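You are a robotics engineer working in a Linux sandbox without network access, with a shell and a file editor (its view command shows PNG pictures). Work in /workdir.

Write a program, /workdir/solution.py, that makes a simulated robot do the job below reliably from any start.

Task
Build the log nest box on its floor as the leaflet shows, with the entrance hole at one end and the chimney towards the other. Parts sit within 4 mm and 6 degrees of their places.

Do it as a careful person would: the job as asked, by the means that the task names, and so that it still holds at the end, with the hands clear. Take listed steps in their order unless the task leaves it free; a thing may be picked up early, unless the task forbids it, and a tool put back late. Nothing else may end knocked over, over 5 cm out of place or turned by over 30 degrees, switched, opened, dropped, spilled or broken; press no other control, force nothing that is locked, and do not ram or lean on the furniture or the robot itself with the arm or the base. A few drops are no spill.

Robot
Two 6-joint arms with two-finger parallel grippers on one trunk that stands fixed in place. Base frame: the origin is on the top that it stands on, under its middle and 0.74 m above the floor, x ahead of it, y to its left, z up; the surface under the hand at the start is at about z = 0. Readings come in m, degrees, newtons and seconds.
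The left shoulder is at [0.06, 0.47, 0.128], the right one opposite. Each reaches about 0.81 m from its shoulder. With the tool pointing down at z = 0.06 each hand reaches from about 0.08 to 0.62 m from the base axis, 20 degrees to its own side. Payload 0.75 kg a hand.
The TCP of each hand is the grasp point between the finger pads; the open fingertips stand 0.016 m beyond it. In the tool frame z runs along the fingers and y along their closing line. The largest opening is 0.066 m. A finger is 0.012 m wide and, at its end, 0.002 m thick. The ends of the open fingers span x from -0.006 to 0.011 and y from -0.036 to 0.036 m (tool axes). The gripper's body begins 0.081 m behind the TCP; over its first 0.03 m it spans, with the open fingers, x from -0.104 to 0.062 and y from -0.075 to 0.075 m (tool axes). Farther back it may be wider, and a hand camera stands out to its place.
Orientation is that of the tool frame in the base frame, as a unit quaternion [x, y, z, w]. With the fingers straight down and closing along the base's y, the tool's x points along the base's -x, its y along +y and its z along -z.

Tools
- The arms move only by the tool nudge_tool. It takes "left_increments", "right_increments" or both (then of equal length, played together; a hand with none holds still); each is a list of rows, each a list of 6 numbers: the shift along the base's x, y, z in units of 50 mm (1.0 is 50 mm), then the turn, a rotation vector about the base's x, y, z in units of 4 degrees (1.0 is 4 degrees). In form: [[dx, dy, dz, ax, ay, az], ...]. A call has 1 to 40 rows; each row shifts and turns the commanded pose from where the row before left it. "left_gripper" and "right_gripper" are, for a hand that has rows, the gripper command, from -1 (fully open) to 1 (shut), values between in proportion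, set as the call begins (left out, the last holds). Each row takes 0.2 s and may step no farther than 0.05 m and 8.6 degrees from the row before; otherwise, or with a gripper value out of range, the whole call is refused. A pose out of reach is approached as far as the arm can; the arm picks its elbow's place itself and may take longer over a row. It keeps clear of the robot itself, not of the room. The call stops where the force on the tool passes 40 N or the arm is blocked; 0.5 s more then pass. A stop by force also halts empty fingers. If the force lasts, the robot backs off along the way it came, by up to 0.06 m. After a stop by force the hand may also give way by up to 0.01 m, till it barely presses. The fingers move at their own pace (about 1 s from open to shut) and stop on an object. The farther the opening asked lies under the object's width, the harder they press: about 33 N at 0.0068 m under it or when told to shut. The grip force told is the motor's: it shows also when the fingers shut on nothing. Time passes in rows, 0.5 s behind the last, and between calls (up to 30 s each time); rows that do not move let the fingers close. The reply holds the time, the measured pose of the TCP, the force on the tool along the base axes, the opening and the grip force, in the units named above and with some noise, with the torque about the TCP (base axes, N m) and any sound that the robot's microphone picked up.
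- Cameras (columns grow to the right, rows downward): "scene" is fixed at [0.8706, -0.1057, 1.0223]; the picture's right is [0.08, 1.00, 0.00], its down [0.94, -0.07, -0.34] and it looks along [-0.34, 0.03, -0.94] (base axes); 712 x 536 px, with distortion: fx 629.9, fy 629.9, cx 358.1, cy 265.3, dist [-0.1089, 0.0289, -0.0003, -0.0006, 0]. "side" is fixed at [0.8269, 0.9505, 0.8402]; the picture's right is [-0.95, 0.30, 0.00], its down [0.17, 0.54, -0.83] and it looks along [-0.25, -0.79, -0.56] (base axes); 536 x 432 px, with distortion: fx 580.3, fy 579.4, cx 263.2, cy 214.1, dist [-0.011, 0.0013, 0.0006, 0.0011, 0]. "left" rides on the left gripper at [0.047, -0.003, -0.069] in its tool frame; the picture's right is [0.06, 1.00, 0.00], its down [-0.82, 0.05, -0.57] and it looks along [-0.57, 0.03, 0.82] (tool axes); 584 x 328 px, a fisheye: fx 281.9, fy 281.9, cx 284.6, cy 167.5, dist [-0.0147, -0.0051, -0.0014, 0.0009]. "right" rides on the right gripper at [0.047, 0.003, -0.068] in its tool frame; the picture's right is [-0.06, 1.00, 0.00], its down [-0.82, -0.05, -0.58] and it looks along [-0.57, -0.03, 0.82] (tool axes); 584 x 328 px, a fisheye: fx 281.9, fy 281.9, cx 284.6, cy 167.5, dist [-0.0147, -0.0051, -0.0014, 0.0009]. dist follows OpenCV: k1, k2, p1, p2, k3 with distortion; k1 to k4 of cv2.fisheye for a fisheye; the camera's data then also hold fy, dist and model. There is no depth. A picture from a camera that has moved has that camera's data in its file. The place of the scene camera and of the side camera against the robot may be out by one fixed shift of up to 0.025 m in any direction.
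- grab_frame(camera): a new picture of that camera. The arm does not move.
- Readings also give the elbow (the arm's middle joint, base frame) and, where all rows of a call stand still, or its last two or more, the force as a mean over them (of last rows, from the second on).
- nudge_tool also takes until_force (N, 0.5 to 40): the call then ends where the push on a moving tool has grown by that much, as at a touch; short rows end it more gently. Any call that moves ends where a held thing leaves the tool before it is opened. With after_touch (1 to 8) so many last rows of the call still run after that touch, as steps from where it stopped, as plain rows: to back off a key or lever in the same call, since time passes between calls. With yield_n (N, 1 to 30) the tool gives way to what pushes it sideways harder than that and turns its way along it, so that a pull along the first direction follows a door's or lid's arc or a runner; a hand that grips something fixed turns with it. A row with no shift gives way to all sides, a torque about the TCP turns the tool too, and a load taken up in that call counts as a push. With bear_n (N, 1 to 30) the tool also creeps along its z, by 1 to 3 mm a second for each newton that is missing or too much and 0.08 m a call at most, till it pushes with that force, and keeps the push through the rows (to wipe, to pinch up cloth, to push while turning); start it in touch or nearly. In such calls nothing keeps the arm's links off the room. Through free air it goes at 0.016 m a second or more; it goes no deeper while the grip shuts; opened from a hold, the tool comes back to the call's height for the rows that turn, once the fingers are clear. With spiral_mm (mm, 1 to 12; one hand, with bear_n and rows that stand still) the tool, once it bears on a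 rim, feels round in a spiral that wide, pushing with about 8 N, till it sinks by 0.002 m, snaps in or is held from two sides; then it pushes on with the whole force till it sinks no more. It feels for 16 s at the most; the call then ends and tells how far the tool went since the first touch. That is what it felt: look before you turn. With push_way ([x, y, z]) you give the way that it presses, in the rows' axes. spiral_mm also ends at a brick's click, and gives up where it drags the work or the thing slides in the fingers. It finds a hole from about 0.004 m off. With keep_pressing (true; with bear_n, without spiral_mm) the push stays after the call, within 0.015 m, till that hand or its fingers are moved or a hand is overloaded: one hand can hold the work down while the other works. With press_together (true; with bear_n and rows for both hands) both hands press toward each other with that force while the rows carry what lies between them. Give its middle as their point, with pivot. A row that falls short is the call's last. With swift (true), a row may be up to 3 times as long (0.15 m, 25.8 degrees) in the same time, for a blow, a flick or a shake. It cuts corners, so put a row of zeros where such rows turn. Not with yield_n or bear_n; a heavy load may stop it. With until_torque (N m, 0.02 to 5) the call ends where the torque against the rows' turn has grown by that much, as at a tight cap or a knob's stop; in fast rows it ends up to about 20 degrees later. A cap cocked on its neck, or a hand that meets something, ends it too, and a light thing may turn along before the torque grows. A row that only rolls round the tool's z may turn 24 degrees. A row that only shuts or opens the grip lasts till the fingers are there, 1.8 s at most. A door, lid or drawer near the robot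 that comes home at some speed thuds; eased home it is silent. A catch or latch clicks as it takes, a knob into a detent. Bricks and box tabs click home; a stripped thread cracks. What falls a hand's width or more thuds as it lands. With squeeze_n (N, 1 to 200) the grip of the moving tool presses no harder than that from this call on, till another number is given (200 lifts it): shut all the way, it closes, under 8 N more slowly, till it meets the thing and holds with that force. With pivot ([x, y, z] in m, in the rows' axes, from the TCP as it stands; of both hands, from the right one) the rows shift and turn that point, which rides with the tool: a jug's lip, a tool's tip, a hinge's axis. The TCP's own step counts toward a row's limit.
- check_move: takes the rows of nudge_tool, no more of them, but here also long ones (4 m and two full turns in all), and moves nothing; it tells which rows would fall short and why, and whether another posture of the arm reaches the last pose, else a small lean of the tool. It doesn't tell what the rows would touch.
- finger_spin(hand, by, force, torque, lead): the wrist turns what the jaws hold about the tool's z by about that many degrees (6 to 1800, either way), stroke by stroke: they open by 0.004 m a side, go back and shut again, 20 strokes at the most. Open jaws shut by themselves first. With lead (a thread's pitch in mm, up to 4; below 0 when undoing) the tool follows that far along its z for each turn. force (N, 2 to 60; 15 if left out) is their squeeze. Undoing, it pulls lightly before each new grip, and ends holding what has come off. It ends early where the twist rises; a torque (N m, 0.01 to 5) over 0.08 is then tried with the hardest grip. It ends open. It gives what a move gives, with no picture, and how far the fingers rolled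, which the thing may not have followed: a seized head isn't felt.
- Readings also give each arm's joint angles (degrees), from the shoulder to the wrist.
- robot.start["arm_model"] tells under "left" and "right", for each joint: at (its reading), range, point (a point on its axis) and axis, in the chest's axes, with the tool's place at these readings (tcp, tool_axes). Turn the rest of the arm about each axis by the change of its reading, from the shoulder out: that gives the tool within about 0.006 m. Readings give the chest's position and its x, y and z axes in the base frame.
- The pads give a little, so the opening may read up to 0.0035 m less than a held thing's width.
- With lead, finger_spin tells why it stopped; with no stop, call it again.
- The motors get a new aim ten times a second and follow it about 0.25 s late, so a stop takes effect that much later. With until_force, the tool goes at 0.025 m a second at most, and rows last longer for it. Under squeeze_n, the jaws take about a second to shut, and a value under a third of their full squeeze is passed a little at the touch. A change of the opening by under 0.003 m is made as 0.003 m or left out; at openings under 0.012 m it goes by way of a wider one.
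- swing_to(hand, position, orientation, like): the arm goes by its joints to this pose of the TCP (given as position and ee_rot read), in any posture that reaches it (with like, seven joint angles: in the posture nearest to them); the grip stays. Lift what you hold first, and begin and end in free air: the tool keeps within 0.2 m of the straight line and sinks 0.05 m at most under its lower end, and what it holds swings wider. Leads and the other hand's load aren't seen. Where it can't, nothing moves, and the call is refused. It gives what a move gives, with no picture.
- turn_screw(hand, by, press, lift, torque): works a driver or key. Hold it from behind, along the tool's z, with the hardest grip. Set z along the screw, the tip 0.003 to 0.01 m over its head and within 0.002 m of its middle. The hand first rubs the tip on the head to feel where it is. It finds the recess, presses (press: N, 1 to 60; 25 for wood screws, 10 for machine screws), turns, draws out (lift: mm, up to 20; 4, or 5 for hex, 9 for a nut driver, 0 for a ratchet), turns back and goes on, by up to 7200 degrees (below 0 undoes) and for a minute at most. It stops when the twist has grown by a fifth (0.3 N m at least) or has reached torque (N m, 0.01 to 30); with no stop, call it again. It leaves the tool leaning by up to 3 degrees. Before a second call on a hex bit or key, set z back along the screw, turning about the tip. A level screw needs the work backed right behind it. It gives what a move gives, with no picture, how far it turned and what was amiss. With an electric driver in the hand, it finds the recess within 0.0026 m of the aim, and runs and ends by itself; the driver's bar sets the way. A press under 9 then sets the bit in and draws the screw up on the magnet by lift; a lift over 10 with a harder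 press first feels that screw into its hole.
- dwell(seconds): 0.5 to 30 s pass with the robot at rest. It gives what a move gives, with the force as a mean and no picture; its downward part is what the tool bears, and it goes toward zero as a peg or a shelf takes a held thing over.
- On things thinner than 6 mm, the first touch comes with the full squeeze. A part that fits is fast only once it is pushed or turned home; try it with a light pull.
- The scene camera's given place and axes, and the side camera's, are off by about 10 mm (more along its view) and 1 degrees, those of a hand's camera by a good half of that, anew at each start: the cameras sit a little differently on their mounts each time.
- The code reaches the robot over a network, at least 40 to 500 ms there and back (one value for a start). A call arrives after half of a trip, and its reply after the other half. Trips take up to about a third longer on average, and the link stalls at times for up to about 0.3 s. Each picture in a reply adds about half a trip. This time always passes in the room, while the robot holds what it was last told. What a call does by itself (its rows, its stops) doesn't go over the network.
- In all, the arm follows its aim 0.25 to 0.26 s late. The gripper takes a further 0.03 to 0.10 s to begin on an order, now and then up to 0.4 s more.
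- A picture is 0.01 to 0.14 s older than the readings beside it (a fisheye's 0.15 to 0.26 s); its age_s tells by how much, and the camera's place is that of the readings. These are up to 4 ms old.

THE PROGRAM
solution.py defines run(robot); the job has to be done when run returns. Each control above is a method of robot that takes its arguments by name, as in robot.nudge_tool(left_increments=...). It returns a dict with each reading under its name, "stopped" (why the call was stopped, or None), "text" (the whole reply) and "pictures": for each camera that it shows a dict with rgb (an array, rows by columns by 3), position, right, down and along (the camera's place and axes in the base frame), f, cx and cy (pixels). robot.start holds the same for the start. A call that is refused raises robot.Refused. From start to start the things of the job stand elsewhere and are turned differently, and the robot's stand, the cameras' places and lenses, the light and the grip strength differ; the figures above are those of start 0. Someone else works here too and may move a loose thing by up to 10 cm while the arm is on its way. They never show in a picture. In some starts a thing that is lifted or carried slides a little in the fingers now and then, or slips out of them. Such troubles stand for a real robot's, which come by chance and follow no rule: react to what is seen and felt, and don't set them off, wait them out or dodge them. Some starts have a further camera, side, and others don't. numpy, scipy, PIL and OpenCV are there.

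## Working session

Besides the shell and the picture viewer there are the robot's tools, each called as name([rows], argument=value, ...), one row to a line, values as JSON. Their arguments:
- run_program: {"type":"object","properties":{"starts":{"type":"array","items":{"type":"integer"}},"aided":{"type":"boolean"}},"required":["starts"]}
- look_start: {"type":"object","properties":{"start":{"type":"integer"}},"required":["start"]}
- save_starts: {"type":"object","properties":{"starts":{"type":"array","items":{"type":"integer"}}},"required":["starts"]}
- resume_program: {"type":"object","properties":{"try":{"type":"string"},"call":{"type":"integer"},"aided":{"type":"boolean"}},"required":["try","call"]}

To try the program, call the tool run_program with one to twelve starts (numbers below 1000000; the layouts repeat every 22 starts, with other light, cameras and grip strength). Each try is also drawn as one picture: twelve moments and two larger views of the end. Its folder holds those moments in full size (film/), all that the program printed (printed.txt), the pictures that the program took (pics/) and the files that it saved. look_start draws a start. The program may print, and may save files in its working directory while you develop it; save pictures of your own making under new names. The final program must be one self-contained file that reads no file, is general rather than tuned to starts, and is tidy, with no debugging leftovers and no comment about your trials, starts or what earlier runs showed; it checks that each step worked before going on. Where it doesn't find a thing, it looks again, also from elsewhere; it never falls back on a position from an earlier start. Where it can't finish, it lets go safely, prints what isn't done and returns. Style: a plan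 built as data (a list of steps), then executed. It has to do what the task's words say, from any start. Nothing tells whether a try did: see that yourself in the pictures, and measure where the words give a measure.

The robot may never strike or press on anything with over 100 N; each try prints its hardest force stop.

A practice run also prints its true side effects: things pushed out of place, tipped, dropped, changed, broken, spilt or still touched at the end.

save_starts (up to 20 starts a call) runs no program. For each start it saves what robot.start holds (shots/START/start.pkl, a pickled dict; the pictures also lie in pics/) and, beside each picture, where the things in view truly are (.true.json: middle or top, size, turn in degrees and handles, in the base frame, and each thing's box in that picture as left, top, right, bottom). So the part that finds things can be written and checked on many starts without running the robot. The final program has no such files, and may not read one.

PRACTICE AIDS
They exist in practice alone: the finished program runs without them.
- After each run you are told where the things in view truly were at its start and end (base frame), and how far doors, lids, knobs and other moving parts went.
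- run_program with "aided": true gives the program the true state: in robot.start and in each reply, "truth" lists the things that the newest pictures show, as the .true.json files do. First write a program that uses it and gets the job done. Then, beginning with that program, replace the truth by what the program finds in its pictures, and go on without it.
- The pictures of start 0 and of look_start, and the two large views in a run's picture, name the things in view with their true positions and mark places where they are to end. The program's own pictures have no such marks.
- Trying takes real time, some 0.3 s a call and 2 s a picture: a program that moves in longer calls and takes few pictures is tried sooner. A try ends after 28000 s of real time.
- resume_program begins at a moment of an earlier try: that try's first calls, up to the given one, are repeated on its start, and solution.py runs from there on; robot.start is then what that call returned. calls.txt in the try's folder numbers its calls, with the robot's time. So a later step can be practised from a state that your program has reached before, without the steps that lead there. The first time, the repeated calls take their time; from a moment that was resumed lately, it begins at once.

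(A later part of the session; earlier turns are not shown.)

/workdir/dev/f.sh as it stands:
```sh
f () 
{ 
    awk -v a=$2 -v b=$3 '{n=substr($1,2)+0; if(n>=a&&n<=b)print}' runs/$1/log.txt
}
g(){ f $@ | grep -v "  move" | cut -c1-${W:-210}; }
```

```bash
cd /workdir; . dev/f.sh; W=210 f 020_start117 56 125 | grep -v "  move" | cut -c1-220; cat src/f_bench.py
```

```text
[58 147s] look  +S r 336/385 d[ 0.1  0.  -0.   0.   0.   0. ] load 141/154 g[ 0.  0. -0. -0.  0. -0.] l 391/454 d[ 0.1 -0.  -0.1  0.   0.  -0. ] floor 167/192 0.8s
[58 147s] misfit log [ 1.4 -0.1  0.2] dz 0.1
[62 151s] look  +S r 332/365 d[ 0.  -0.   0.1  0.  -0.  -0. ] load 144/152 g[-0.3  0.   0.   0.   0.2 -0. ] l 398/451 d[-0.  0.  0. -0.  0.  0.] floor 156/173 0.8s
[62 151s] misfit log [ 1.1 -0.1  0.3] dz 0.2
[62 151s] > let_go right
[63 155s]   opening r 32.0 -> 31.9
[67 157s] evidence roof {'gable': 2.72, 'roof': 1.15} 
[67 157s] look  +S r 511/561 d[-0.4 -0.  -0.2  0.  -0.1  0. ] l 410/467 d[0.1 0.  0.1 0.  0.  0. ] floor 222/243 MOVED roof [ 0.2  4.9  0.  -0.   0.   0. ] 0.8s
[67 157s] === END True cpu 9
[68 157s] glance scene
[68 157s] === STEP 2 log [56. -0. 30.]
[68 157s] > take right log  
[70 162s] evidence roof {'gable': 2.72, 'roof': 1.29} 
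[70 162s] look  r 418/501 d[ 0.6  0.5 -0.1 -0.  -0.1 -0. ] floor 38/44 0.2s
[72 164s] evidence roof {'gable': 2.72, 'roof': 1.42} 
[72 164s] look  r 383/485 d[ 0.6  0.1 -0.2  0.1  0.   0.1] floor 35/42 0.2s
[75 170s]   opening r 0.0 -> 20.9
[77 172s] look  r 336/437 d[ 0.   0.1 -0.1  0.  -0.1  0. ] load 62/127 g[ 0.2 -0.4  0.4  0.7  2.3  0. ] floor 60/70 0.2s
[77 172s] > set_in right log 
[77 172s] > watch right  
[82 183s] evidence roof {'gable': 2.72, 'roof': 1.58} 
[82 183s] look  +S r 324/430 d[ 0.1 -0.2 -0.6  0.1  0.   0.1] load 78/199 g[0. 0. 0. 0. 0. 0.] l 366/462 d[-0.1 -0.2 -0.1 -0.1  0.  -0.1] floor 99/110 POOR log 78/199 w0.21 0.7s
[82 183s] TROUBLE the log is no longer held as it was
[82 183s] PRINT Stage 2: the log is no longer held as it was.
[82 183s] > recover
[82 183s] > park left 
[85 190s] evidence roof {'gable': 2.72, 'roof': 1.78} 
[85 190s] look  +S r 340/446 d[-0.1  0.4 -0.  -0.   0.  -0. ] load 67/138 g[0. 0. 0. 0. 0. 0.] floor 26/31 0.5s
[86 190s] glance scene RELOCATED log [ 572.4 -486.    23.5]
[86 190s] > peer 
[86 190s] === STEP 2 log [56. -0. 30.]
[86 190s] > set_in right log 
[86 190s] > watch right  
[92 207s] evidence roof {'gable': 2.72, 'roof': 1.93} 
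[92 207s] look  +S r 366/470 d[-0.1  0.3 -0.4  0.  -0.  -0. ] load 75/201 g[0. 0. 0. 0. 0. 0.] l 313/422 d[ 0.2 -0.7  0.5 -0.   0.2  0. ] floor 102/118 POOR log 75/201 w0.19 0.8s
[92 207s] TROUBLE the log is no longer held as it was
[92 207s] PRINT Stage 2: the log is no longer held as it was.
[92 207s] > recover
[92 207s] > park left 
[95 214s] evidence roof {'gable': 2.72, 'roof': 2.12} 
[95 214s] look  +S r 365/468 d[ 0.   0.   0.1 -0.  -0.  -0. ] load 66/142 g[0. 0. 0. 0. 0. 0.] floor 49/54 0.5s
[96 214s] glance scene
[96 214s] === STEP 2 log [56. -0. 30.]
[96 214s] > set_in right log 
[96 214s] > watch right  
[102 228s] evidence roof {'gable': 2.72, 'roof': 2.31} 
[102 228s] look  +S r 360/445 d[-0.1 -0.2 -0.3  0.  -0.   0.1] load 81/190 g[0. 0. 0. 0. 0. 0.] l 311/420 d[ 0.3  0.4 -0.1 -0.   0.1 -0.1] floor 87/100 0.9s
[107 233s] evidence roof {'gable': 2.72, 'roof': 2.5} 
[107 233s] look  +S r 344/457 d[ 0.2  0.3  0.2 -0.1 -0.1 -0.1] load 81/207 g[0. 0. 0. 0. 0. 0.] l 292/400 d[-0.2 -0.1 -0.   0.  -0.   0. ] floor 151/177 1.0s
[108 238s] LOWER log [ 0.2 -1.2 12.9  0.2 -1.5 11.1] -> [-2.5  1.   7.7 -2.5  0.6  5.5]
[111 238s] look  +S r 230/317 d[ 0.1  0.5 -0.1  0.  -0.  -0. ] load 50/155 g[0. 0. 0. 0. 0. 0.] l 275/373 d[-0.2 -0.2  0.1  0.   0.   0.1] floor 111/125 POOR log 50/155 w0.16 0.8s
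[111 238s] TROUBLE the log is no longer held as it was
[111 238s] PRINT Stage 2: the log is no longer held as it was.
[111 238s] > recover
[112 242s] > park left 
[115 248s] look  +S r 298/421 d[-0.4 -0.1 -0.2  0.   0.1 -0. ] load 68/144 g[ 1.2  0.2  1.  -0.4  2.5  0. ] floor 7/18 POOR board 9/27 w0.15 0.5s
[116 248s] glance scene
[116 248s] === STEP 2 log [56. -0. 30.]
[116 248s] > set_in right log 
[116 248s] > watch right  
[121 257s] look  +S r 344/452 d[ 0.1  0.3  0.2  0.   0.  -0. ] load 85/189 g[0. 0. 0. 0. 0. 0.] l 412/497 d[ 0.5  0.3  0.1 -0.1 -0.1  0. ] floor 165/193 POOR log 85/189 w0.22 0.7s
[121 257s] TROUBLE the log is no longer held as it was
[121 257s] PRINT Stage 2: the log is no longer held as it was.
[121 257s] > recover
[121 257s] > park left 
[124 264s] look  +S r 336/452 d[ 0.  0.  0. -0.  0. -0.] load 60/133 g[-0.1 -0.1 -0.2  0.2 -0.7  0.1] floor 43/56 0.5s
[125 264s] glance scene
[125 264s] === STEP 2 log [56. -0. 30.]
[125 264s] > set_in right log 
[125 264s] > watch right  


# ---------------------------------------------------------------- the bench: what lies where, and free ways through it

STOCK = {"board": 1, "floor": 1, "roof": 1, "log": 12, "leaflet": 1, "plain gable": 1, "entrance gable": 1, "ridge pole": 1, "chimney": 1}
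OTHER_GABLE = {"plain gable": "entrance gable", "entrance gable": "plain gable"}
TABLE = Thing("table", np.eye(4))
SURE = spread((1, 1, 0.3), (0.15, 0.15, 0.5))
SEATED, JUST_LET_GO, ROUGHLY = spread((0.45, 0.45, 0.2), (0.15, 0.15, 0.3)), spread(2, 2), spread(3, 3)


class Bench:
    def __init__(self, robot):
        self.robot = robot
        self.arms = left, right = Arm(robot, "left"), Arm(robot, "right")
        left.other, right.other = right, left
        self.things, self.built, self.missing = [], {}, dict(STOCK)
        self.covered, self.suspects, self.failures = set(), set(), []
        self.cameras = [camera for camera in ("scene", "side") if camera in robot.start["pictures"]]
        self.evidence, self.hunted = {"gable": 0, "roof": 0}, False
        self.balance, self.fixed, self.overview, self.close_up = {}, {}, None, None

    def the(self, kind):
        return next((thing for thing in self.things if thing.kind == kind), None)

    def holder(self, thing):
        return next((arm for arm in self.arms if arm.load is thing), None)

    def besides(self, *these):
        return [thing for thing in self.things if thing not in these]

    def lying(self, *but):
        return [thing for thing in self.besides(*but) if not self.holder(thing)]

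    def loose(self):
        return [thing for thing in self.lying(*self.built) if thing.kind not in FIXTURES]

    def nearest_first(self, point):
        return sorted(self.arms, key=lambda arm: np.linalg.norm(arm.shoulder - point))

    # -- pictures

    def grab(self, camera):
        return self.robot.grab_frame(camera=camera)["pictures"][camera]

    def fixed_view(self, camera):
        picture = self.grab(camera)
        if camera not in self.balance:
            self.balance[camera] = white_balance(picture["rgb"])
        view = View(picture, self.balance[camera])
        view.screens = [part for arm in self.arms for part in arm.body() + [Thing("base", pose(arm.shoulder))]]
        if camera in self.fixed:
            view.T = self.fixed[camera]
        elif self.things:
            tie = Tie(view, view.T, spread(25, 1.2))
            search([view], self.things, view, tie.doubt, 20000)
            fit([view], self.things, [tie], (6, 4, 3, 2, 2))
            self.fixed[camera] = view.T
        return view

    def box_view(self):
        """The box from above, which shows best how its parts stand over one another."""
        view = self.fixed_view("scene")
        view.subjects, view.weight = [*self.built, *(arm.load for arm in self.arms if arm.load)], 2.5
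        return view

    def hand_view(self, arm, picture, q):
        arm.note(camera_pose(picture) @ inverse(arm.read_mount), q)
        view = View(picture, self.balance[arm.side])
        view.T = arm.tool() @ arm.mount
        view.riding, view.screens = gripper(inverse(arm.mount), arm.width)[:2], arm.other.body()
        return view

    def look(self, *arms):
        """Takes a picture with each of these hands and fits all poses to them. Tells how well each thing is borne out."""
        views = {arm: self.hand_view(arm, self.grab(arm.side), arm.q) for arm in arms}
        at_the_box = self.built and any(np.linalg.norm((arm.tool() - self.the("floor").T)[:2, 3]) < 0.12 for arm in arms)
        support = self.adjust(views, self.box_view() if at_the_box else None)
        if any(support[thing].poor and support[thing].expected > 30 for thing in self.loose() + [self.the("floor")]):
            self.glance()
        return support

    def tie(self, thing, views=(), slack=0):
        """A held thing is tied to its hand's camera, a built one to the part below it, and any other to where it lay."""
        arm, base = self.holder(thing), self.built.get(thing)
        if arm in views:
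            tool = arm.tool()
            A = carried(thing.T[:3, 3] - apply(tool, PINCH))
            doubt = A @ spread((2, 0.4, 2), (2, 3, 0.8), tool[:3, :3]) @ A.T
            return Tie(thing, inverse(arm.mount) @ arm.grip, doubt * (1 + 8 * slack), views[arm])
        if base:
            return Tie(thing, inverse(base.T) @ thing.T, thing.doubt + slack * spread(4, 3), base)
        return Tie(thing, thing.T, (spread(3, 2) if arm else thing.doubt) + slack * spread((8, 8, 0), (0, 0, 5)))

    def adjust(self, views, from_above=None):
        pictures, before = list(views.values()), {thing: thing.T for thing in self.things}
        ties = {thing: self.tie(thing, views) for thing in self.things}
        for upset in False, True:
            for thing, T in before.items():
                thing.T = T
            for arm, view in views.items():
                view.T = arm.tool() @ arm.mount
                ties[view] = Tie(view, view.T, arm.camera_doubt())
                if upset or np.trace(ties[view].doubt[3:, 3:]) > (1.5 * DEG) ** 2:
                    search([view], self.lying(), view, ties[view].doubt, 20000)
                    if arm.load:
                        arm.load.T = view.T @ ties[arm.load].offset
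            support = fit(pictures, self.things, list(ties.values()), (9, 5, 3, 2, 2))
            if all(support[view].expected < 60 or support[view].share > 0.4 for view in pictures) or upset:
                break
            for arm in views:
                arm.forget(0, 4)
        if from_above and not any(support[thing].poor for thing in from_above.subjects if thing not in self.covered):
            fit(pictures + [from_above], self.things, [*ties.values(), Tie(from_above, from_above.T, spread(3, 0.2))], (4, 3, 2, 2))
        for thing in self.things:
            if support[thing].poor and thing not in self.covered:
                support[thing] = self.recapture(pictures, self.tie(thing, views, 1), 4000) or support[thing]
        self.take_in(views, support, before)
        return support

    def recapture(self, pictures, tie, count):
        """Searches as far as its tie allows for a thing with all that is built on it. Gives its support if it is found."""
        group = [tie.item]
        for thing, base in self.built.items():
            group += [thing] * (base in group)
        before, ties = [thing.T for thing in group], [tie] + [self.tie(thing) for thing in group[1:]]
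        search(pictures, self.things, tie.item, tie.doubt, count, group[1:])
        support = fit(pictures, self.things, ties, (6, 4, 2, 2), group)[tie.item]
        if support.good and support.share > 0.55 and support.found >= 20 and np.trace(support.doubt[:3, :3]) < (3 * MM) ** 2:
            return support
        for thing, T in zip(group, before):
            thing.T = T
        return None

    def take_in(self, views, support, before):
        """Keeps what a fit has borne out, and undoes the rest."""
        for arm, view in views.items():
            if not support[view].poor:
                arm.learn(view.T, support[view].doubt)
            if arm.load and support[arm.load].good:
                arm.grip = arm.mount @ inverse(view.T) @ arm.load.T
        box_seen = any(support[thing].good for thing in self.built)
        for thing in self.things:
            arm, seated = self.holder(thing), self.built.get(thing)
            if arm:
                thing.T = arm.tool() @ arm.grip
            elif support[thing].good and seated:
                thing.doubt = SEATED
                self.suspects.discard(thing)
            elif support[thing].good:
                self.settle(thing, support[thing].doubt)
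            elif not (box_seen and thing in self.built):
                thing.T = before[thing]
            if seated and support[thing].poor and support[thing].expected > 40:
                self.suspects.add(thing)
            if support[thing].good and not (arm and thing.kind == "roof"):
                self.tell_apart(thing, list(views.values()))
        self.close_up = next(iter(views.values()))

    def tell_apart(self, thing, views):
        """Gathers evidence on which gable has the entrance, or at which end of the roof its peg stands."""
        matter = thing.kind.split()[-1]
        if self.evidence.get(matter, np.inf) < 2.5:
            rival = replace(thing, T=thing.T @ turn("z", 180)) if matter == "roof" else replace(thing, kind=OTHER_GABLE[thing.kind])
            evidence = self.evidence[matter] + preference(views, self.besides(thing), thing, rival)
            self.evidence[matter] = abs(evidence)
            if evidence < 0:
                thing.T = rival.T
            if evidence < 0 and matter == "gable":
                self.missing.update({kind: self.missing[other] for kind, other in OTHER_GABLE.items()})
                for gable in self.things:
                    gable.kind = OTHER_GABLE.get(gable.kind, gable.kind)

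    def settle(self, thing, doubt):
        """Takes a thing that lies level to rest exactly so."""
        resting = Thing(thing.kind, levelled(thing.T))
        level = lay(resting, self.the("board"))
        metres, degrees = distance(resting.T, thing.T)
        if level and metres < 2 * MM and degrees < 2.5:
            thing.T, thing.doubt = resting.T, SURE + doubt * np.outer(*[(1, 1, 0, 0, 0, 1)] * 2)
        else:
            thing.doubt = spread(1, 0.7) + doubt

    # -- finding what is missing

    def unbuild(self, thing):
        below = self.built.pop(thing, None)
        self.built = {other: below if base is thing else base for other, base in self.built.items()}

    def lose(self, thing):
        self.things.remove(thing)
        self.unbuild(thing)
        self.missing[thing.kind] += 1
        self.hunted = False

    def place_anew(self, thing, found):
        thing.T, thing.doubt = found.T, found.doubt
        if thing.kind == "roof":
            self.evidence["roof"] = 0

    def seek(self, view, kinds=STOCK, any_way_up=True):
        for kind in kinds:
            for found in find(view, self.things, kind, self.missing[kind], self.the("board"), any_way_up) if self.missing[kind] else []:
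                self.things.append(found)
                self.place_anew(found, found)
                self.missing[kind] -= 1

    def glance(self, camera="scene"):
        """Checks with a fixed camera that the things still lie where they did, and looks for those that don't."""
        view = self.overview = self.fixed_view(camera)
        before = {thing: thing.T for thing in self.things}
        support = fit([view], self.things, [Tie(view, view.T, spread(3, 0.2))] + [Tie(t, t.T, spread(1.5, 1)) for t in before], (3, 2))
        self.fixed[camera] = view.T
        for thing, T in before.items():
            thing.T = T
        floor = self.the("floor")
        if support[floor].poor and self.recapture([view], Tie(floor, floor.T, spread((45, 45, 0.01), (0.01, 0.01, 12))), 30000):
            floor.doubt = spread((10, 10, 0.3), (0.15, 0.15, 5))
        suspects = [thing for thing in self.loose() if support[thing].poor]
        while suspects:
            known, thing = self.besides(*suspects), suspects.pop()
            thing.doubt = thing.doubt + ROUGHLY
            for found in find(view, known, thing.kind, 1, self.the("board"), least=0.45):
                self.place_anew(thing, found)
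        self.seek(view)

    def peer(self, point, distance=0.24):
        """Looks at a point from above with the nearest free hand that can."""
        for arm in self.nearest_first(point):
            postures = [] if arm.load else list(self.viewpoints(arm, point, (distance, distance + 0.08), (45, 60, 75), 50 * MM))
            if postures:
                self.travel(arm, min(postures, key=lambda q: arm.strain(q) + 2 * (arm.tool(q) @ arm.mount)[2, 2]), FULL_WIDTH)
                return self.look(arm)
        return None

    def examine(self, thing):
        """Settles from the latest pictures how a thing lies, be it flat or aslant. Tells whether it is there at all."""
        views, known = [self.overview, self.close_up], self.besides(thing)
        flat = [replace(thing, T=levelled(thing.T) @ roll) for roll in ROLLS.get(thing.kind, [UPRIGHT])]
        tried = [(refine(views[1:], known, variant, self.the("board")), variant) for variant in flat]
        if max(share for share, _ in tried) < 0.8:
            tried += fallen(views, known, thing.kind, self.the("board"), thing.middle, 0.1)
        for found in likeliest(views[1:], known, tried):
            thing.T = min((found.T @ twin for twin in HALF_TURNS), key=lambda T: distance(T, thing.T)[1])
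            self.settle(thing, spread(1, 1))
            return True
        return False

    def inspect(self):
        """Takes a close look at each top part that seems to have left the box, and each thing that is only roughly placed."""
        hidden = self.covered if self.the("roof") else self.suspects
        for thing in [thing for thing in self.built if thing in self.suspects - hidden]:
            if all(self.peer(thing.middle, distance) and thing in self.suspects for distance in (0.2, 0.3)):
                self.lose(thing)
        self.suspects.clear()
        for thing in self.loose() + [self.the("floor")]:
            if thing.doubt[0, 0] > 0.7 * ROUGHLY[0, 0]:
                if self.peer(thing.middle) and thing.kind != "floor" and not self.examine(thing):
                    self.lose(thing)
                thing.doubt = np.minimum(thing.doubt, 0.6 * ROUGHLY)

    def hunt(self):
        """Looks for what is missing with the fixed cameras, and then with the hands' from all over the table."""
        for arm in self.arms:
            self.park(arm)
        for camera in self.cameras:
            if any(self.missing.values()):
                self.glance(camera)
                self.inspect()
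        for x, y in itertools.product((0, 0.2, -0.2), (0, 0.3, -0.3, 0.55, -0.55)):
            if any(self.missing.values()) and self.peer(apply(self.the("board").T, np.array([x, y, 0])), 0.3):
                self.seek(self.close_up)
                self.inspect()
        self.hunted = True

    def first_sight(self, camera):
        """Finds the things with a fixed camera, whose height and tilt are fitted to their known sizes."""
        view = self.overview = self.fixed_view(camera)
        self.seek(view, ("board", "floor", "roof", "log"), False)
        if self.things:
            fit([view], self.things, [Tie(view, view.T, spread(20, 1.2))] + [Tie(t, t.T, t.doubt) for t in self.things], (6, 4, 3, 2, 2))
        self.fixed[camera] = view.T
        self.seek(view, ("leaflet", "log", "ridge pole", "chimney"), False)
        self.seek(view)
        for thing in self.things:
            thing.doubt = np.minimum(thing.doubt, ROUGHLY)

    def calibrate(self, arm):
        """Looks over the arm's side of the board from several postures, to learn where its camera and tool truly are."""
        board, floor = self.the("board"), self.the("floor")
        end = min((apply(board.T, np.array([0, y, BOARD_TOP])) for y in (-0.33, 0.33)), key=lambda p: np.linalg.norm(p - arm.shoulder))
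        shots, postures = [], []
        for share, opening in (0.35, 66), (0, 40), (0.4, 24), (0.8, 66), (1, 44):
            free = self.viewpoints(arm, floor.middle + share * (end - floor.middle), (0.3, 0.38), (45, 60, 75), 70 * MM)
            if postures:
                free = sorted(free, key=lambda q: arm.strain(q) - min(np.minimum(np.abs(q - old), 0.8).sum() for old in postures))
            else:
                free = sorted(free, key=lambda q: arm.strain(q) + 3 * (arm.tool(q) @ arm.mount)[2, 2])
            for q in free[:1]:
                self.travel(arm, q, opening * MM)
                shots.append((self.grab(arm.side), arm.width))
                postures.append(arm.q)
        balances = [white_balance(picture["rgb"]) for picture, _ in shots]
        self.balance[arm.side] = np.median(balances, axis=0)
        mounts = [inverse(arm.frames(q)[-1]) @ camera_pose(picture) for (picture, _), q in zip(shots, postures)]
        arm.read_mount = moved(mounts[0], np.mean([gap(mount, mounts[0]) for mount in mounts], axis=0))
        arm.mount = find_mount([(View(picture, self.balance[arm.side]), width) for picture, width in shots], arm.read_mount)
        for (picture, arm.width), q in zip(shots, postures):
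            self.adjust({arm: self.hand_view(arm, picture, q)})

    # -- free postures and ways

    def room(self, arm, q, opening=None, most=40 * MM):
        """How much room the arm and its load have in that posture: from the things, and from the other arm, which is given more."""
        body, load = arm.body(q, opening), arm.cargo(q)
        from_things = min(clearance(body[:3] + load, self.lying() + [TABLE], most), 3 * clearance(body[3:], self.lying(), most / 3))
        from_arm = clearance(body + load, arm.other.body() + arm.other.cargo(), most + 10 * MM)
        return np.array([from_things, max(from_arm - 10 * MM, from_arm / 2)])

    def headroom(self, T, opening):
        """How far the fingers stay above the board and the table, up to a few millimetres."""
        return clearance(gripper(T, opening)[:2], [self.the("board"), TABLE], 3 * MM)

    def viewpoints(self, arm, point, distances, elevations, room):
        """Free postures in which the hand's camera sees a point beside the fingertips."""
        away = point - arm.shoulder
        for azimuth, elevation, far, flip in itertools.product((-70, -35, 0, 35, 70), elevations, distances, (0, 180)):
            sight = tool_pose(*point, np.arctan2(away[1], away[0]) / DEG + azimuth, 90 - elevation) @ shift(z=-far) @ turn("z", flip)
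            q = arm.joints_for(sight @ turn("y", 18) @ pose(-arm.mount[:3, 3]))
            if arm.strain(q) < 1.5 and self.room(arm, q, FULL_WIDTH, room).min() > room - MM:
                yield q

    def way(self, arm, goal, opening):
        """Postures that lead to the goal: up by the shoulder, across and down, if need be after backing out along the fingers."""
        opening, usual = max(opening or 0, arm.width), np.array([6, 9]) * MM

        def clear(a, b, need):
            count = 2 + int(np.abs(b - a) @ (0.6, 0.6, 0.4, 0.2, 0.2, 0.12) / (20 * MM))
            return all((self.room(arm, q, opening, np.max(need) + MM) >= need).all() for q in np.linspace(a, b, count))

        def exits(q):
            room, back = self.room(arm, q, opening, 12 * MM), arm.joints_for(arm.tool(q) @ shift(z=-80 * MM))
            need = np.where(room > 0, usual * room / (12 * MM), -1)
            return [(q, need)] + ([(back, usual)] if arm.strain(back) < np.inf and clear(q, back, need) else [])

        if self.room(arm, goal, opening).min() <= 0:
            return None
        for margin, *ends in itertools.product((20 * MM, 12 * MM), exits(arm.q), exits(goal)):
            for level in 0, 0.08, 0.11, 0.14, 0.18, 0.22, 0.27, 0.33, 0.40, 0.47:
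                tops = [arm.lifted(q, level) for q, _ in ends]
                if clear(*tops, margin) and all(clear(q, top, need) for (q, need), top in zip(ends, tops)):
                    way = [arm.q, ends[0][0], *tops, ends[1][0], goal]
                    return [q for last, q in zip(way, way[1:]) if q is not last]
        return None

    def travel(self, arm, goal, opening=None, make_room=True):
        make_room = make_room and not arm.other.load
        way = None if make_room and self.apart(arm, goal) < 35 * MM else self.way(arm, goal, opening)
        if way is None and make_room:
            self.park(arm.other, False)
            way = self.way(arm, goal, opening)
        if way is None and not np.array_equal(goal, self.parked(arm)):
            self.park(arm, False)
            way = self.way(arm, goal, opening)
        if way is None:
            raise Trouble(f"the {arm.side} arm finds no free way")
        arm.move(*way, opening=opening)

    @staticmethod
    def apart(arm, q):
        """How near the arm and its load come to the other arm and its load in that posture, or a little below it."""
        others = arm.other.body() + arm.other.cargo()
        return min(clearance(arm.body(posture) + arm.cargo(posture), others) for posture in (q, arm.raised(q, -50 * MM)))

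    @staticmethod
    def parked(arm):
        outward = np.sign(arm.shoulder[1]) * 40
        return arm.inverse_kinematics(shift(*arm.shoulder[:2]) @ turn("z", outward) @ tool_pose(0.31, 0, 0.28, lean=10))

    def park(self, arm, make_room=True):
        if np.abs(arm.q - self.parked(arm)).max() > 3 * DEG:
            self.travel(arm, self.parked(arm), make_room=make_room)

    def survey(self):
        for arm in self.arms:
            arm.move(arm.raised(arm.q, 80 * MM), self.parked(arm), opening=FULL_WIDTH)
        for camera in self.cameras:
            if not (self.the("board") and self.the("floor")):
                self.first_sight(camera)
        if not (self.the("board") and self.the("floor")):
            raise Trouble("the board with the floor on it is not to be seen")
        for arm in self.arms:
            self.calibrate(arm)
            self.park(arm)
```

```bash
cd /workdir; cat dev/ov.py | head -30; python3 dev/ov.py runs/020_start117 70 72 77 82 z; ls runs/020_start117/ov | sed -n 1,60p | tr '\n' ' '
```

```text
import sys,glob,cv2,numpy as np
d=sys.argv[1]; ims=[]; z=[a for a in sys.argv[2:] if a.startswith('z')]
for n in [a for a in sys.argv[2:] if not a.startswith('z')]:
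    f=sorted(glob.glob(f'{d}/ov/{int(n):04d}_*'))[-1]; im=cv2.imread(f)
    for k in range(0,im.shape[1],584):
        t=im[:,k:k+584].copy()
        if z: t=cv2.resize(t,None,fx=1.5,fy=1.5,interpolation=cv2.INTER_CUBIC)
        cv2.putText(t,n,(5,20),0,.7,(0,255,255),2); ims.append(t)
nc=2 if z else 3
while len(ims)%nc: ims.append(ims[0]*0)
cv2.imwrite('v/a.png',np.vstack([np.hstack(ims[i:i+nc]) for i in range(0,len(ims),nc)]))
0013_00.jpg 0013_01.jpg 0013_02.jpg 0013_03.jpg 0013_04.jpg 0024_05.jpg 0024_06.jpg 0024_07.jpg 0024_08.jpg 0024_09.jpg 0026_g.jpg 0028_11.jpg 0030_12.jpg 0034_13.jpg 0039_14.jpg 0043_15.jpg 0047_16.jpg 0054_17.jpg 0058_18.jpg 0062_19.jpg 0067_20.jpg 0068_g.jpg 0070_22.jpg 0072_23.jpg 0077_24.jpg 0082_25.jpg 0085_26.jpg 0086_g.jpg 0092_28.jpg 0095_29.jpg 0096_g.jpg 0102_31.jpg 0107_32.jpg 0111_33.jpg 0115_34.jpg 0116_g.jpg 0121_36.jpg 0124_37.jpg 0125_g.jpg 0131_39.jpg 0135_40.jpg 0140_41.jpg 0144_42.jpg 0145_g.jpg 0151_44.jpg 0154_45.jpg 0155_g.jpg 0156_g.jpg 0162_48.jpg 0167_49.jpg 0172_50.jpg 0176_51.jpg 0177_g.jpg 0183_53.jpg 0186_54.jpg 0187_g.jpg 0188_g.jpg 0194_57.jpg 0197_58.jpg 0198_g.jpg 
```

View /workdir/v/a.png

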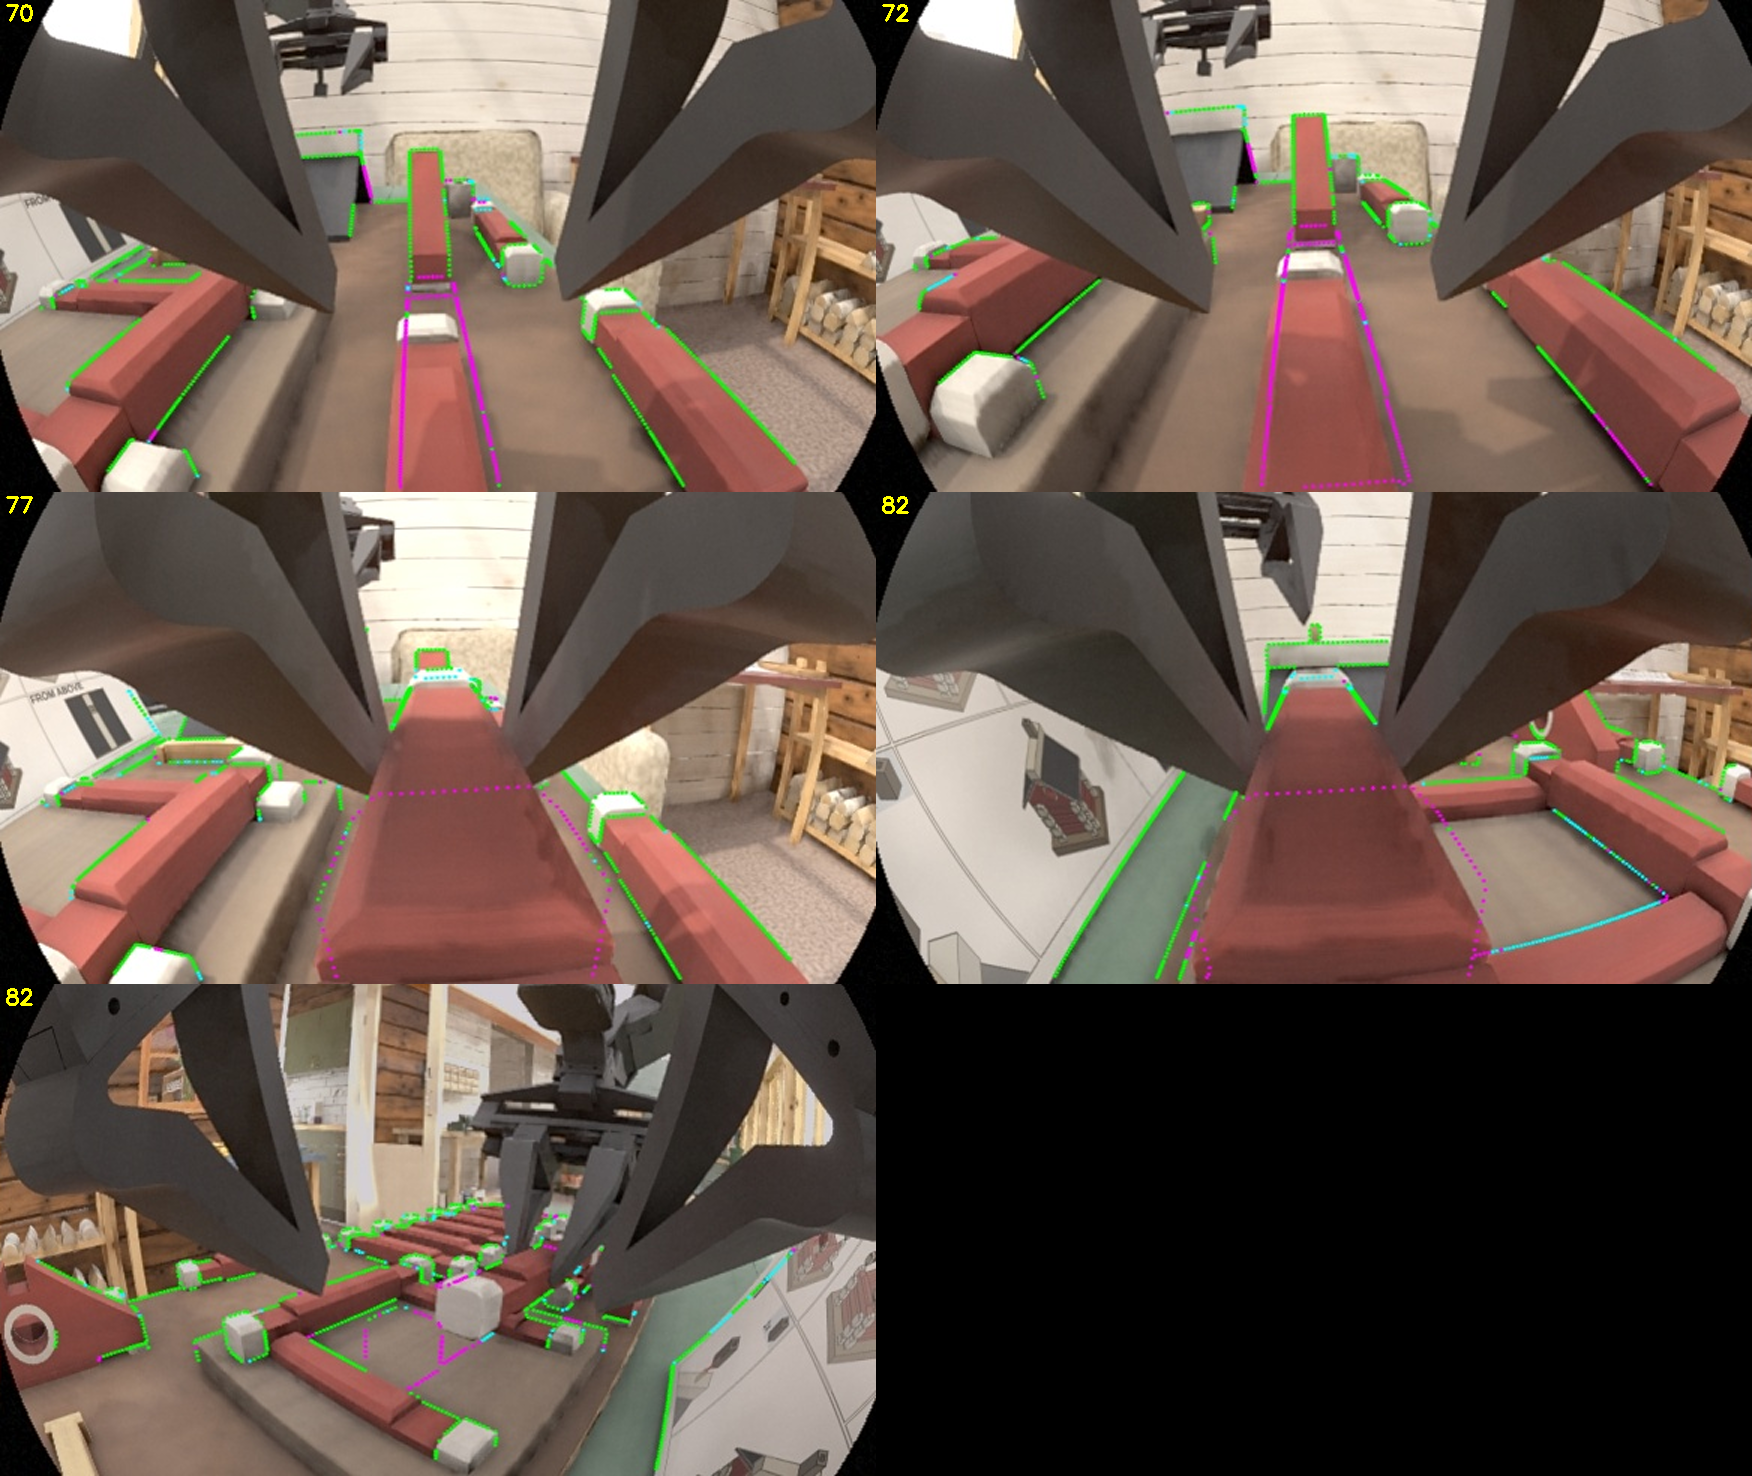

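```bash
cd /workdir; cat src/c_views.py; (export OMP_NUM_THREADS=1; python3 dev/snap.py runs/020_start117 68 70 72 77 82 2>&1 | tail -3)
```

```text
# ---------------------------------------------------------------- pictures, and fitting poses to them

def likeness(rgb, colour, shade=1.0):
    """From 0 to 1: how well pixels suit a colour, which may lie in shade with that share of the light."""
    red, green, blue = np.moveaxis(np.log(rgb + 4), -1, 0)
    a, b, spread_a, spread_b, dark, light = np.moveaxis(TINTS[colour], -1, 0)
    lit, shaded = (np.maximum(0, np.maximum(np.log(dark * share + 4) - green, green - np.log(light + 4))) / 0.15 for share in (1, shade))
    misfit = ((red - green - a) / spread_a) ** 2 + ((blue - green - b) / spread_b) ** 2 + np.minimum(lit ** 2, 2 + shaded ** 2)
    return (1 / (1 + misfit / 6) ** 2).astype(np.float32)


def developed(rgb, balance):
    """The balanced picture, with burnt-out reds and greens raised as far as the blue beside them suggests."""
    red, green, blue = np.moveaxis(rgb * balance, -1, 0)
    burnt, warmth = np.clip((rgb - 220.0) / 20, 0, 1), np.maximum(1, (green + 1) / (blue + 1))
    green = green * warmth ** (0.35 * burnt[..., 1])
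    return np.float32(np.dstack([red + burnt[..., 0] * np.maximum(0, green * warmth ** 0.6 - red), green, blue]))


def sample(image, pixels):
    where = pixels.reshape(pixels.shape[0], -1, 2).astype(np.float32)
    values = cv2.remap(image, where, None, cv2.INTER_LINEAR, borderMode=cv2.BORDER_REPLICATE)
    return values.reshape(pixels.shape[:-1] + image.shape[2:])


def camera_pose(picture):
    axes = np.column_stack([picture["right"], picture["down"], picture["along"]])
    return pose(picture["position"], Rotation.from_matrix(axes).as_matrix())


class Outline:
    """Points where a picture should show a border between two colours."""

    def __init__(self, **columns):
        self.__dict__.update(columns)

    def keep(self, chosen):
        return Outline(**{name: column[chosen] for name, column in self.__dict__.items()})


class View:
    """A picture with its lens, the camera's pose in the room, and the robot's parts that are in the way."""

    def __init__(self, picture, balance=1.0):
        self.image = developed(picture["rgb"], balance)
        self.size = np.array(self.image.shape[1::-1])
        self.focal = np.array([picture["f"], picture.get("fy", picture["f"])])
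        self.centre = np.array([picture["cx"], picture["cy"]])
        self.fisheye = picture.get("model") == "fisheye"
        self.lens = np.array(picture.get("dist", np.zeros(5)), float)
        self.T = camera_pose(picture)
        self.riding, self.screens, self.maps = [], [], {}
        self.subjects, self.weight = None, 1.0

    def map(self, colour, blur=1.2):
        if (colour, blur) not in self.maps:
            self.maps[colour, blur] = cv2.GaussianBlur(likeness(self.image, colour), (0, 0), blur)
        return self.maps[colour, blur]

    def project(self, local):
        x, y, z = np.moveaxis(local, -1, 0)
        k = self.lens
        if self.fisheye:
            radius = np.maximum(np.hypot(x, y), 1e-9)
            angle = np.arctan2(radius, z)
            scale = angle * np.polyval([*k[3::-1], 1], angle ** 2) / radius
            return np.stack([x * scale, y * scale], -1) * self.focal + self.centre
        x, y = x / np.maximum(z, MM), y / np.maximum(z, MM)
        r2 = np.minimum(x * x + y * y, 1.0)
        scale = 1 + r2 * (k[0] + r2 * (k[1] + r2 * k[4]))
        flat = [x * scale + 2 * k[2] * x * y + k[3] * (r2 + 2 * x * x), y * scale + k[2] * (r2 + 2 * y * y) + 2 * k[3] * x * y]
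        return np.stack(flat, -1) * self.focal + self.centre

    def pixels(self, points):
        return self.project(apply(inverse(self.T), points))

    def holds(self, pixels):
        inside = ((pixels > 3) & (pixels < self.size - 4)).all(-1)
        return inside & (np.linalg.norm(pixels - self.centre, axis=-1) < 275) if self.fisheye else inside

    def rays(self, pixels):
        matrix = np.array([[self.focal[0], 0, self.centre[0]], [0, self.focal[1], self.centre[1]], [0, 0, 1]])
        undistort = cv2.fisheye.undistortPoints if self.fisheye else cv2.undistortPoints
        flat = undistort(np.array(pixels, float).reshape(-1, 1, 2), matrix, self.lens).reshape(-1, 2)
        return unit(np.column_stack([flat, np.ones(len(flat))])) @ self.T[:3, :3].T

    def cast(self, things, rays):
        in_the_way = self.screens + [Thing(thing.kind, self.T @ thing.T) for thing in self.riding]
        return cast(things + in_the_way, self.T[:3, 3], rays)

    def render(self, things, low, high, stride):
        """A grid of pixels, and the depth, the colour and the number of the thing that each should show."""
        pixels = np.stack(np.meshgrid(*map(np.arange, low, high, (stride, stride))), -1)
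        depth, colour, owner = (column.reshape(pixels.shape[:2]) for column in self.cast(things, self.rays(pixels)))
        return pixels, depth, np.where(self.holds(pixels), colour, HIDDEN), owner

    def outline(self, things, spacing=5, subjects=None, blind=(FINGER, HIDDEN)):
        eye, pixel = self.T[:3, 3], 1 / self.focal[0]
        parts = []
        for thing in subjects or self.subjects or things:
            shape, number = thing.shape, things.index(thing)
            towards = apply(inverse(thing.T), eye) - shape.points
            size = np.linalg.norm(towards, axis=1) * pixel
            stride = np.maximum(1, np.round(spacing * size / MM)).astype(int)
            k = np.flatnonzero(((shape.count + stride // 2) % stride == 0) & (shape.inset > 1.2 * size))
            k = k[((towards[k] * shape.front[k]).sum(1) > 0) | ((towards[k] * shape.back[k]).sum(1) > 0)]
            parts.append((apply(thing.T, shape.points[k]), shape.tangents[k] @ thing.T[:3, :3].T, np.full(len(k), number)))
        point, tangent, owner = map(np.concatenate, zip(*parts))
        ray = unit(point - eye)
        line = Outline(point=point, tangent=tangent, owner=owner, ray=ray, depth=np.linalg.norm(point - eye, axis=1),
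                       pixel=self.pixels(point), side=unit(np.cross(ray, tangent)) * pixel)
        line = line.keep(self.holds(line.pixel) & (ray @ self.T[:3, 2] > 0.3))

        def beside(step):
            found = self.cast(things, np.vstack([line.ray - step * line.side, line.ray + step * line.side]))
            return [column.reshape(2, -1) for column in found]

        depth, (line.before, line.after), owner = beside(0.02)
        in_shadow = (owner[0] != owner[1]) & (depth.max(0) < line.depth + 1.2 * MM)
        line = line.keep((depth.min(0) > line.depth - 0.7 * MM) & (line.before != line.after) & ~in_shadow
                         & ~np.isin(line.before, blind) & ~np.isin(line.after, blind))
        _, (before, after), _ = beside(2.5)
        line = line.keep((before == line.before) & (after == line.after))
        along = unit(self.pixels(line.point + 1e-5 * line.tangent) - line.pixel)
        normal = along[:, ::-1] * (-1, 1)
        stretch = ((self.pixels(line.point + 0.01 * line.side * line.depth[:, None]) - line.pixel) * normal).sum(1) / 0.01
        line.normal = normal * np.sign(stretch)[:, None]
        line.pull = line.side * (np.abs(stretch) / line.depth / pixel ** 2)[:, None]
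        return line

    def measure(self, line, reach):
        """How many pixels beside each point its border truly lies, and how far to trust that."""
        if not len(line.pixel):
            return np.zeros(0), np.zeros(0)
        steps = np.arange(-reach - 3, reach + 4)
        across = line.pixel[:, None] + steps[:, None] * line.normal[:, None]
        along = line.normal[:, None, ::-1] * (1, -1)
        profile = sum(sample(self.image, across + k * along) for k in (-1, 0, 1)) / 3
        before, after = (profile[:, :-6] + profile[:, 1:-5]) / 2, (profile[:, 5:-1] + profile[:, 6:]) / 2
        suits = 1.0
        for rgb, own, other in (before, line.before[:, None], line.after[:, None]), (after, line.after[:, None], line.before[:, None]):
            suits = suits * np.where(own == ANY, 1 - 0.9 * likeness(rgb, other), likeness(rgb, own, 0.3))
        change = unit(after - before)
        slope = profile[:, 2:] - profile[:, :-2]
        early, here, late = ((slope[:, k:k + 2 * reach + 1] * change).sum(2) for k in (1, 2, 3))
        score = np.sqrt(suits) * np.minimum(here / 40, 1) * ((here >= early) & (here > late) & (suits > 0.02))
        score = score * np.exp(-0.5 * (steps[3:-3] / (reach + 1)) ** 2)
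        row, best = np.arange(len(score)), score.argmax(1)
        window = (profile[row[:, None], best[:, None] + np.arange(7)] * change[row, best][:, None]).sum(2)
        rise = np.maximum(np.diff(window, axis=1), 0) ** 2
        offset = best - reach + rise @ (np.arange(6) - 2.5) / (rise.sum(1) + 1e-6)
        return offset, self.weight * np.minimum(1, 2.5 * score[row, best]) * (score[row, best] > 0.06)


@dataclass
class Tie:
    """What is known beforehand: the item's pose is near offset, taken from the base's pose if there is a base."""
    item: object
    offset: np.ndarray
    doubt: np.ndarray
    base: object = None

    def rows(self, columns):
        J = np.zeros((6, 6 * len(columns)))
        J[:, columns[self.item]] = np.eye(6)
        expected = self.offset if self.base is None else self.base.T @ self.offset
        if self.base in columns:
            J[:, columns[self.base]] = -np.eye(6)
            J[:3, columns[self.base]][:, 3:] = cross_matrix(expected[:3, 3] - self.base.T[:3, 3])
        scale = np.linalg.inv(np.linalg.cholesky(self.doubt))
        return scale @ J, scale @ gap(expected, self.item.T)


class Support:
    """How well a fit is borne out: by what share of the outline, in all and for the worst way of sliding."""

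    def __init__(self, normals, found, doubt):
        self.expected, self.found, self.doubt = len(found), found.sum(), doubt
        self.share = self.found / (self.expected + 2)
        self.weakest = eigh(*(part.T @ part + 3 * np.eye(3) for part in (normals[found], normals)), eigvals_only=True)[0]
        self.good = self.found >= 8 and self.share > 0.4 and self.weakest > 0.3
        self.poor = self.expected >= 15 and (self.share < 0.33 or self.weakest < 0.22)


def edge_rows(view, things, line, columns):
    """How the outline moves in the picture when the camera or a thing moves."""
    J = np.zeros((len(line.pixel), 6 * len(columns)))
    for item, own, sign in [(view, slice(None), -1)] + [(thing, line.owner == n, 1) for n, thing in enumerate(things)]:
        if item in columns:
            J[own, columns[item]] = sign * np.hstack([line.pull[own], np.cross(line.point[own] - item.T[:3, 3], line.pull[own])])
    return J


def solve(J, offset, trust, prior, wanted, reach):
    """The step that suits most of the measured offsets, its covariance, and which offsets it suits."""
    step = np.zeros(J.shape[1])
    for tolerance in reach, reach / 2, max(reach / 4, 0.5), max(reach / 4, 0.5):
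        weighted = J.T * (trust / (1 + ((offset - J @ step) / tolerance) ** 2))
        doubt = np.linalg.inv(weighted @ J + prior.T @ prior)
        step = doubt @ (weighted @ offset + prior.T @ wanted)
    return step, doubt, (trust > 0) & (np.abs(offset - J @ step) < 1.2)


def fit(views, things, ties, reaches, subjects=None):
    """Moves the tied cameras and things until their outlines lie on the borders in the pictures."""
    columns = {tie.item: slice(6 * n, 6 * n + 6) for n, tie in enumerate(ties)}
    for reach in reaches:
        lines = [view.outline(things, 5 if reach < 6 else 8, subjects) for view in views]
        offset, trust = map(np.concatenate, zip(*(view.measure(line, reach) for view, line in zip(views, lines))))
        J = np.vstack([edge_rows(view, things, line, columns) for view, line in zip(views, lines)])
        prior, wanted = map(np.concatenate, zip(*(tie.rows(columns) for tie in ties)))
        step, doubt, found = solve(J, offset, trust, prior, wanted, reach)
        for item, column in columns.items():
            item.T = moved(item.T, step[column])
    owner = np.concatenate([line.owner for line in lines])
    source = np.repeat(np.arange(len(views)), [len(line.owner) for line in lines])
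    normals = unit(np.vstack([line.pull for line in lines]))
    return {item: Support(normals[numbers == n], found[numbers == n], doubt[columns[item], columns[item]])
            for group, numbers in ((things, owner), (views, source)) for n, item in enumerate(group) if item in columns}


def best_motion(views, lines, colours, stack, blur):
    """The motion of the outlines after which the colours suit their own sides best and the opposite ones least."""
    score = np.zeros(len(stack))
    for view, line in zip(views, lines):
        line = line.keep(np.isin(line.before, colours) | np.isin(line.after, colours))
        line = line.keep(slice(None, None, 1 + len(line.pixel) // 150))
        pixels = view.pixels(line.point @ stack[:, :3, :3].transpose(0, 2, 1) + stack[:, None, :3, 3])
        for colour in colours:
            inward = (1 + blur) * line.normal * (1.0 * (line.after == colour) - (line.before == colour))[:, None]
            own = inward.any(1)
            if own.any():
                inside, outside = (sample(view.map(colour, blur), pixels[:, own] + k * inward[own]) for k in (1, -1))
                score += (inside - outside).sum(1)
    return stack[score.argmax()]


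def search(views, things, item, doubt, count, riders=()):
    """Tries poses that the doubt allows for a camera, or a thing with its riders, ever nearer to the best one so far."""
    random = np.random.default_rng(0)
    for scale, blur, number in (1.3, 3, count), (0.45, 2, count // 4), (0.15, 1.2, count // 4):
        steps = random.normal(size=(number, 6)) @ np.linalg.cholesky(doubt).T * scale
        steps[0] = 0
        stack = motions(item.T[:3, 3], steps)
        if item in views:
            item.T = inverse(best_motion([item], [item.outline(things, 9)], [RED, PINE, SLATE], stack, blur)) @ item.T
        else:
            colours = [colour for colour in set(item.shape.colours) if colour < ANY]
            motion = best_motion(views, [view.outline(things, 5, [item, *riders]) for view in views], colours, stack, blur)
            for thing in item, *riders:
                thing.T = motion @ thing.T


def find_mount(shots, mount):
    """The camera's pose on its hand, from the fingers' outlines in pictures with known openings."""
    hand, views = shift(z=1), [view for view, _ in shots]

    def outlines(camera):
        for view, width in shots:
            view.T = camera
            yield view.outline(gripper(hand, width), 8, blind=(HIDDEN,))

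    shifts = np.array(list(itertools.product(*[np.arange(-16, 17, 2) * MM] * 3, [0], [0], [0])))
    camera = inverse(best_motion(views, list(outlines(hand @ mount)), [FINGER], motions(np.zeros(3), shifts), 2)) @ hand @ mount
    prior = np.linalg.inv(np.linalg.cholesky(spread(8, 0.7)))
    for reach in 6, 4, 3, 2, 2:
        lines = list(outlines(camera))
        offset, trust = map(np.concatenate, zip(*(view.measure(line, reach) for view, line in zip(views, lines))))
        J = np.vstack([edge_rows(view, [], line, {view: slice(6)}) for view, line in zip(views, lines)])
        camera = moved(camera, solve(J, offset, trust, prior, prior @ gap(hand @ mount, camera), reach)[0])
    return inverse(hand) @ camera
saved 72
saved 77
saved 82
```

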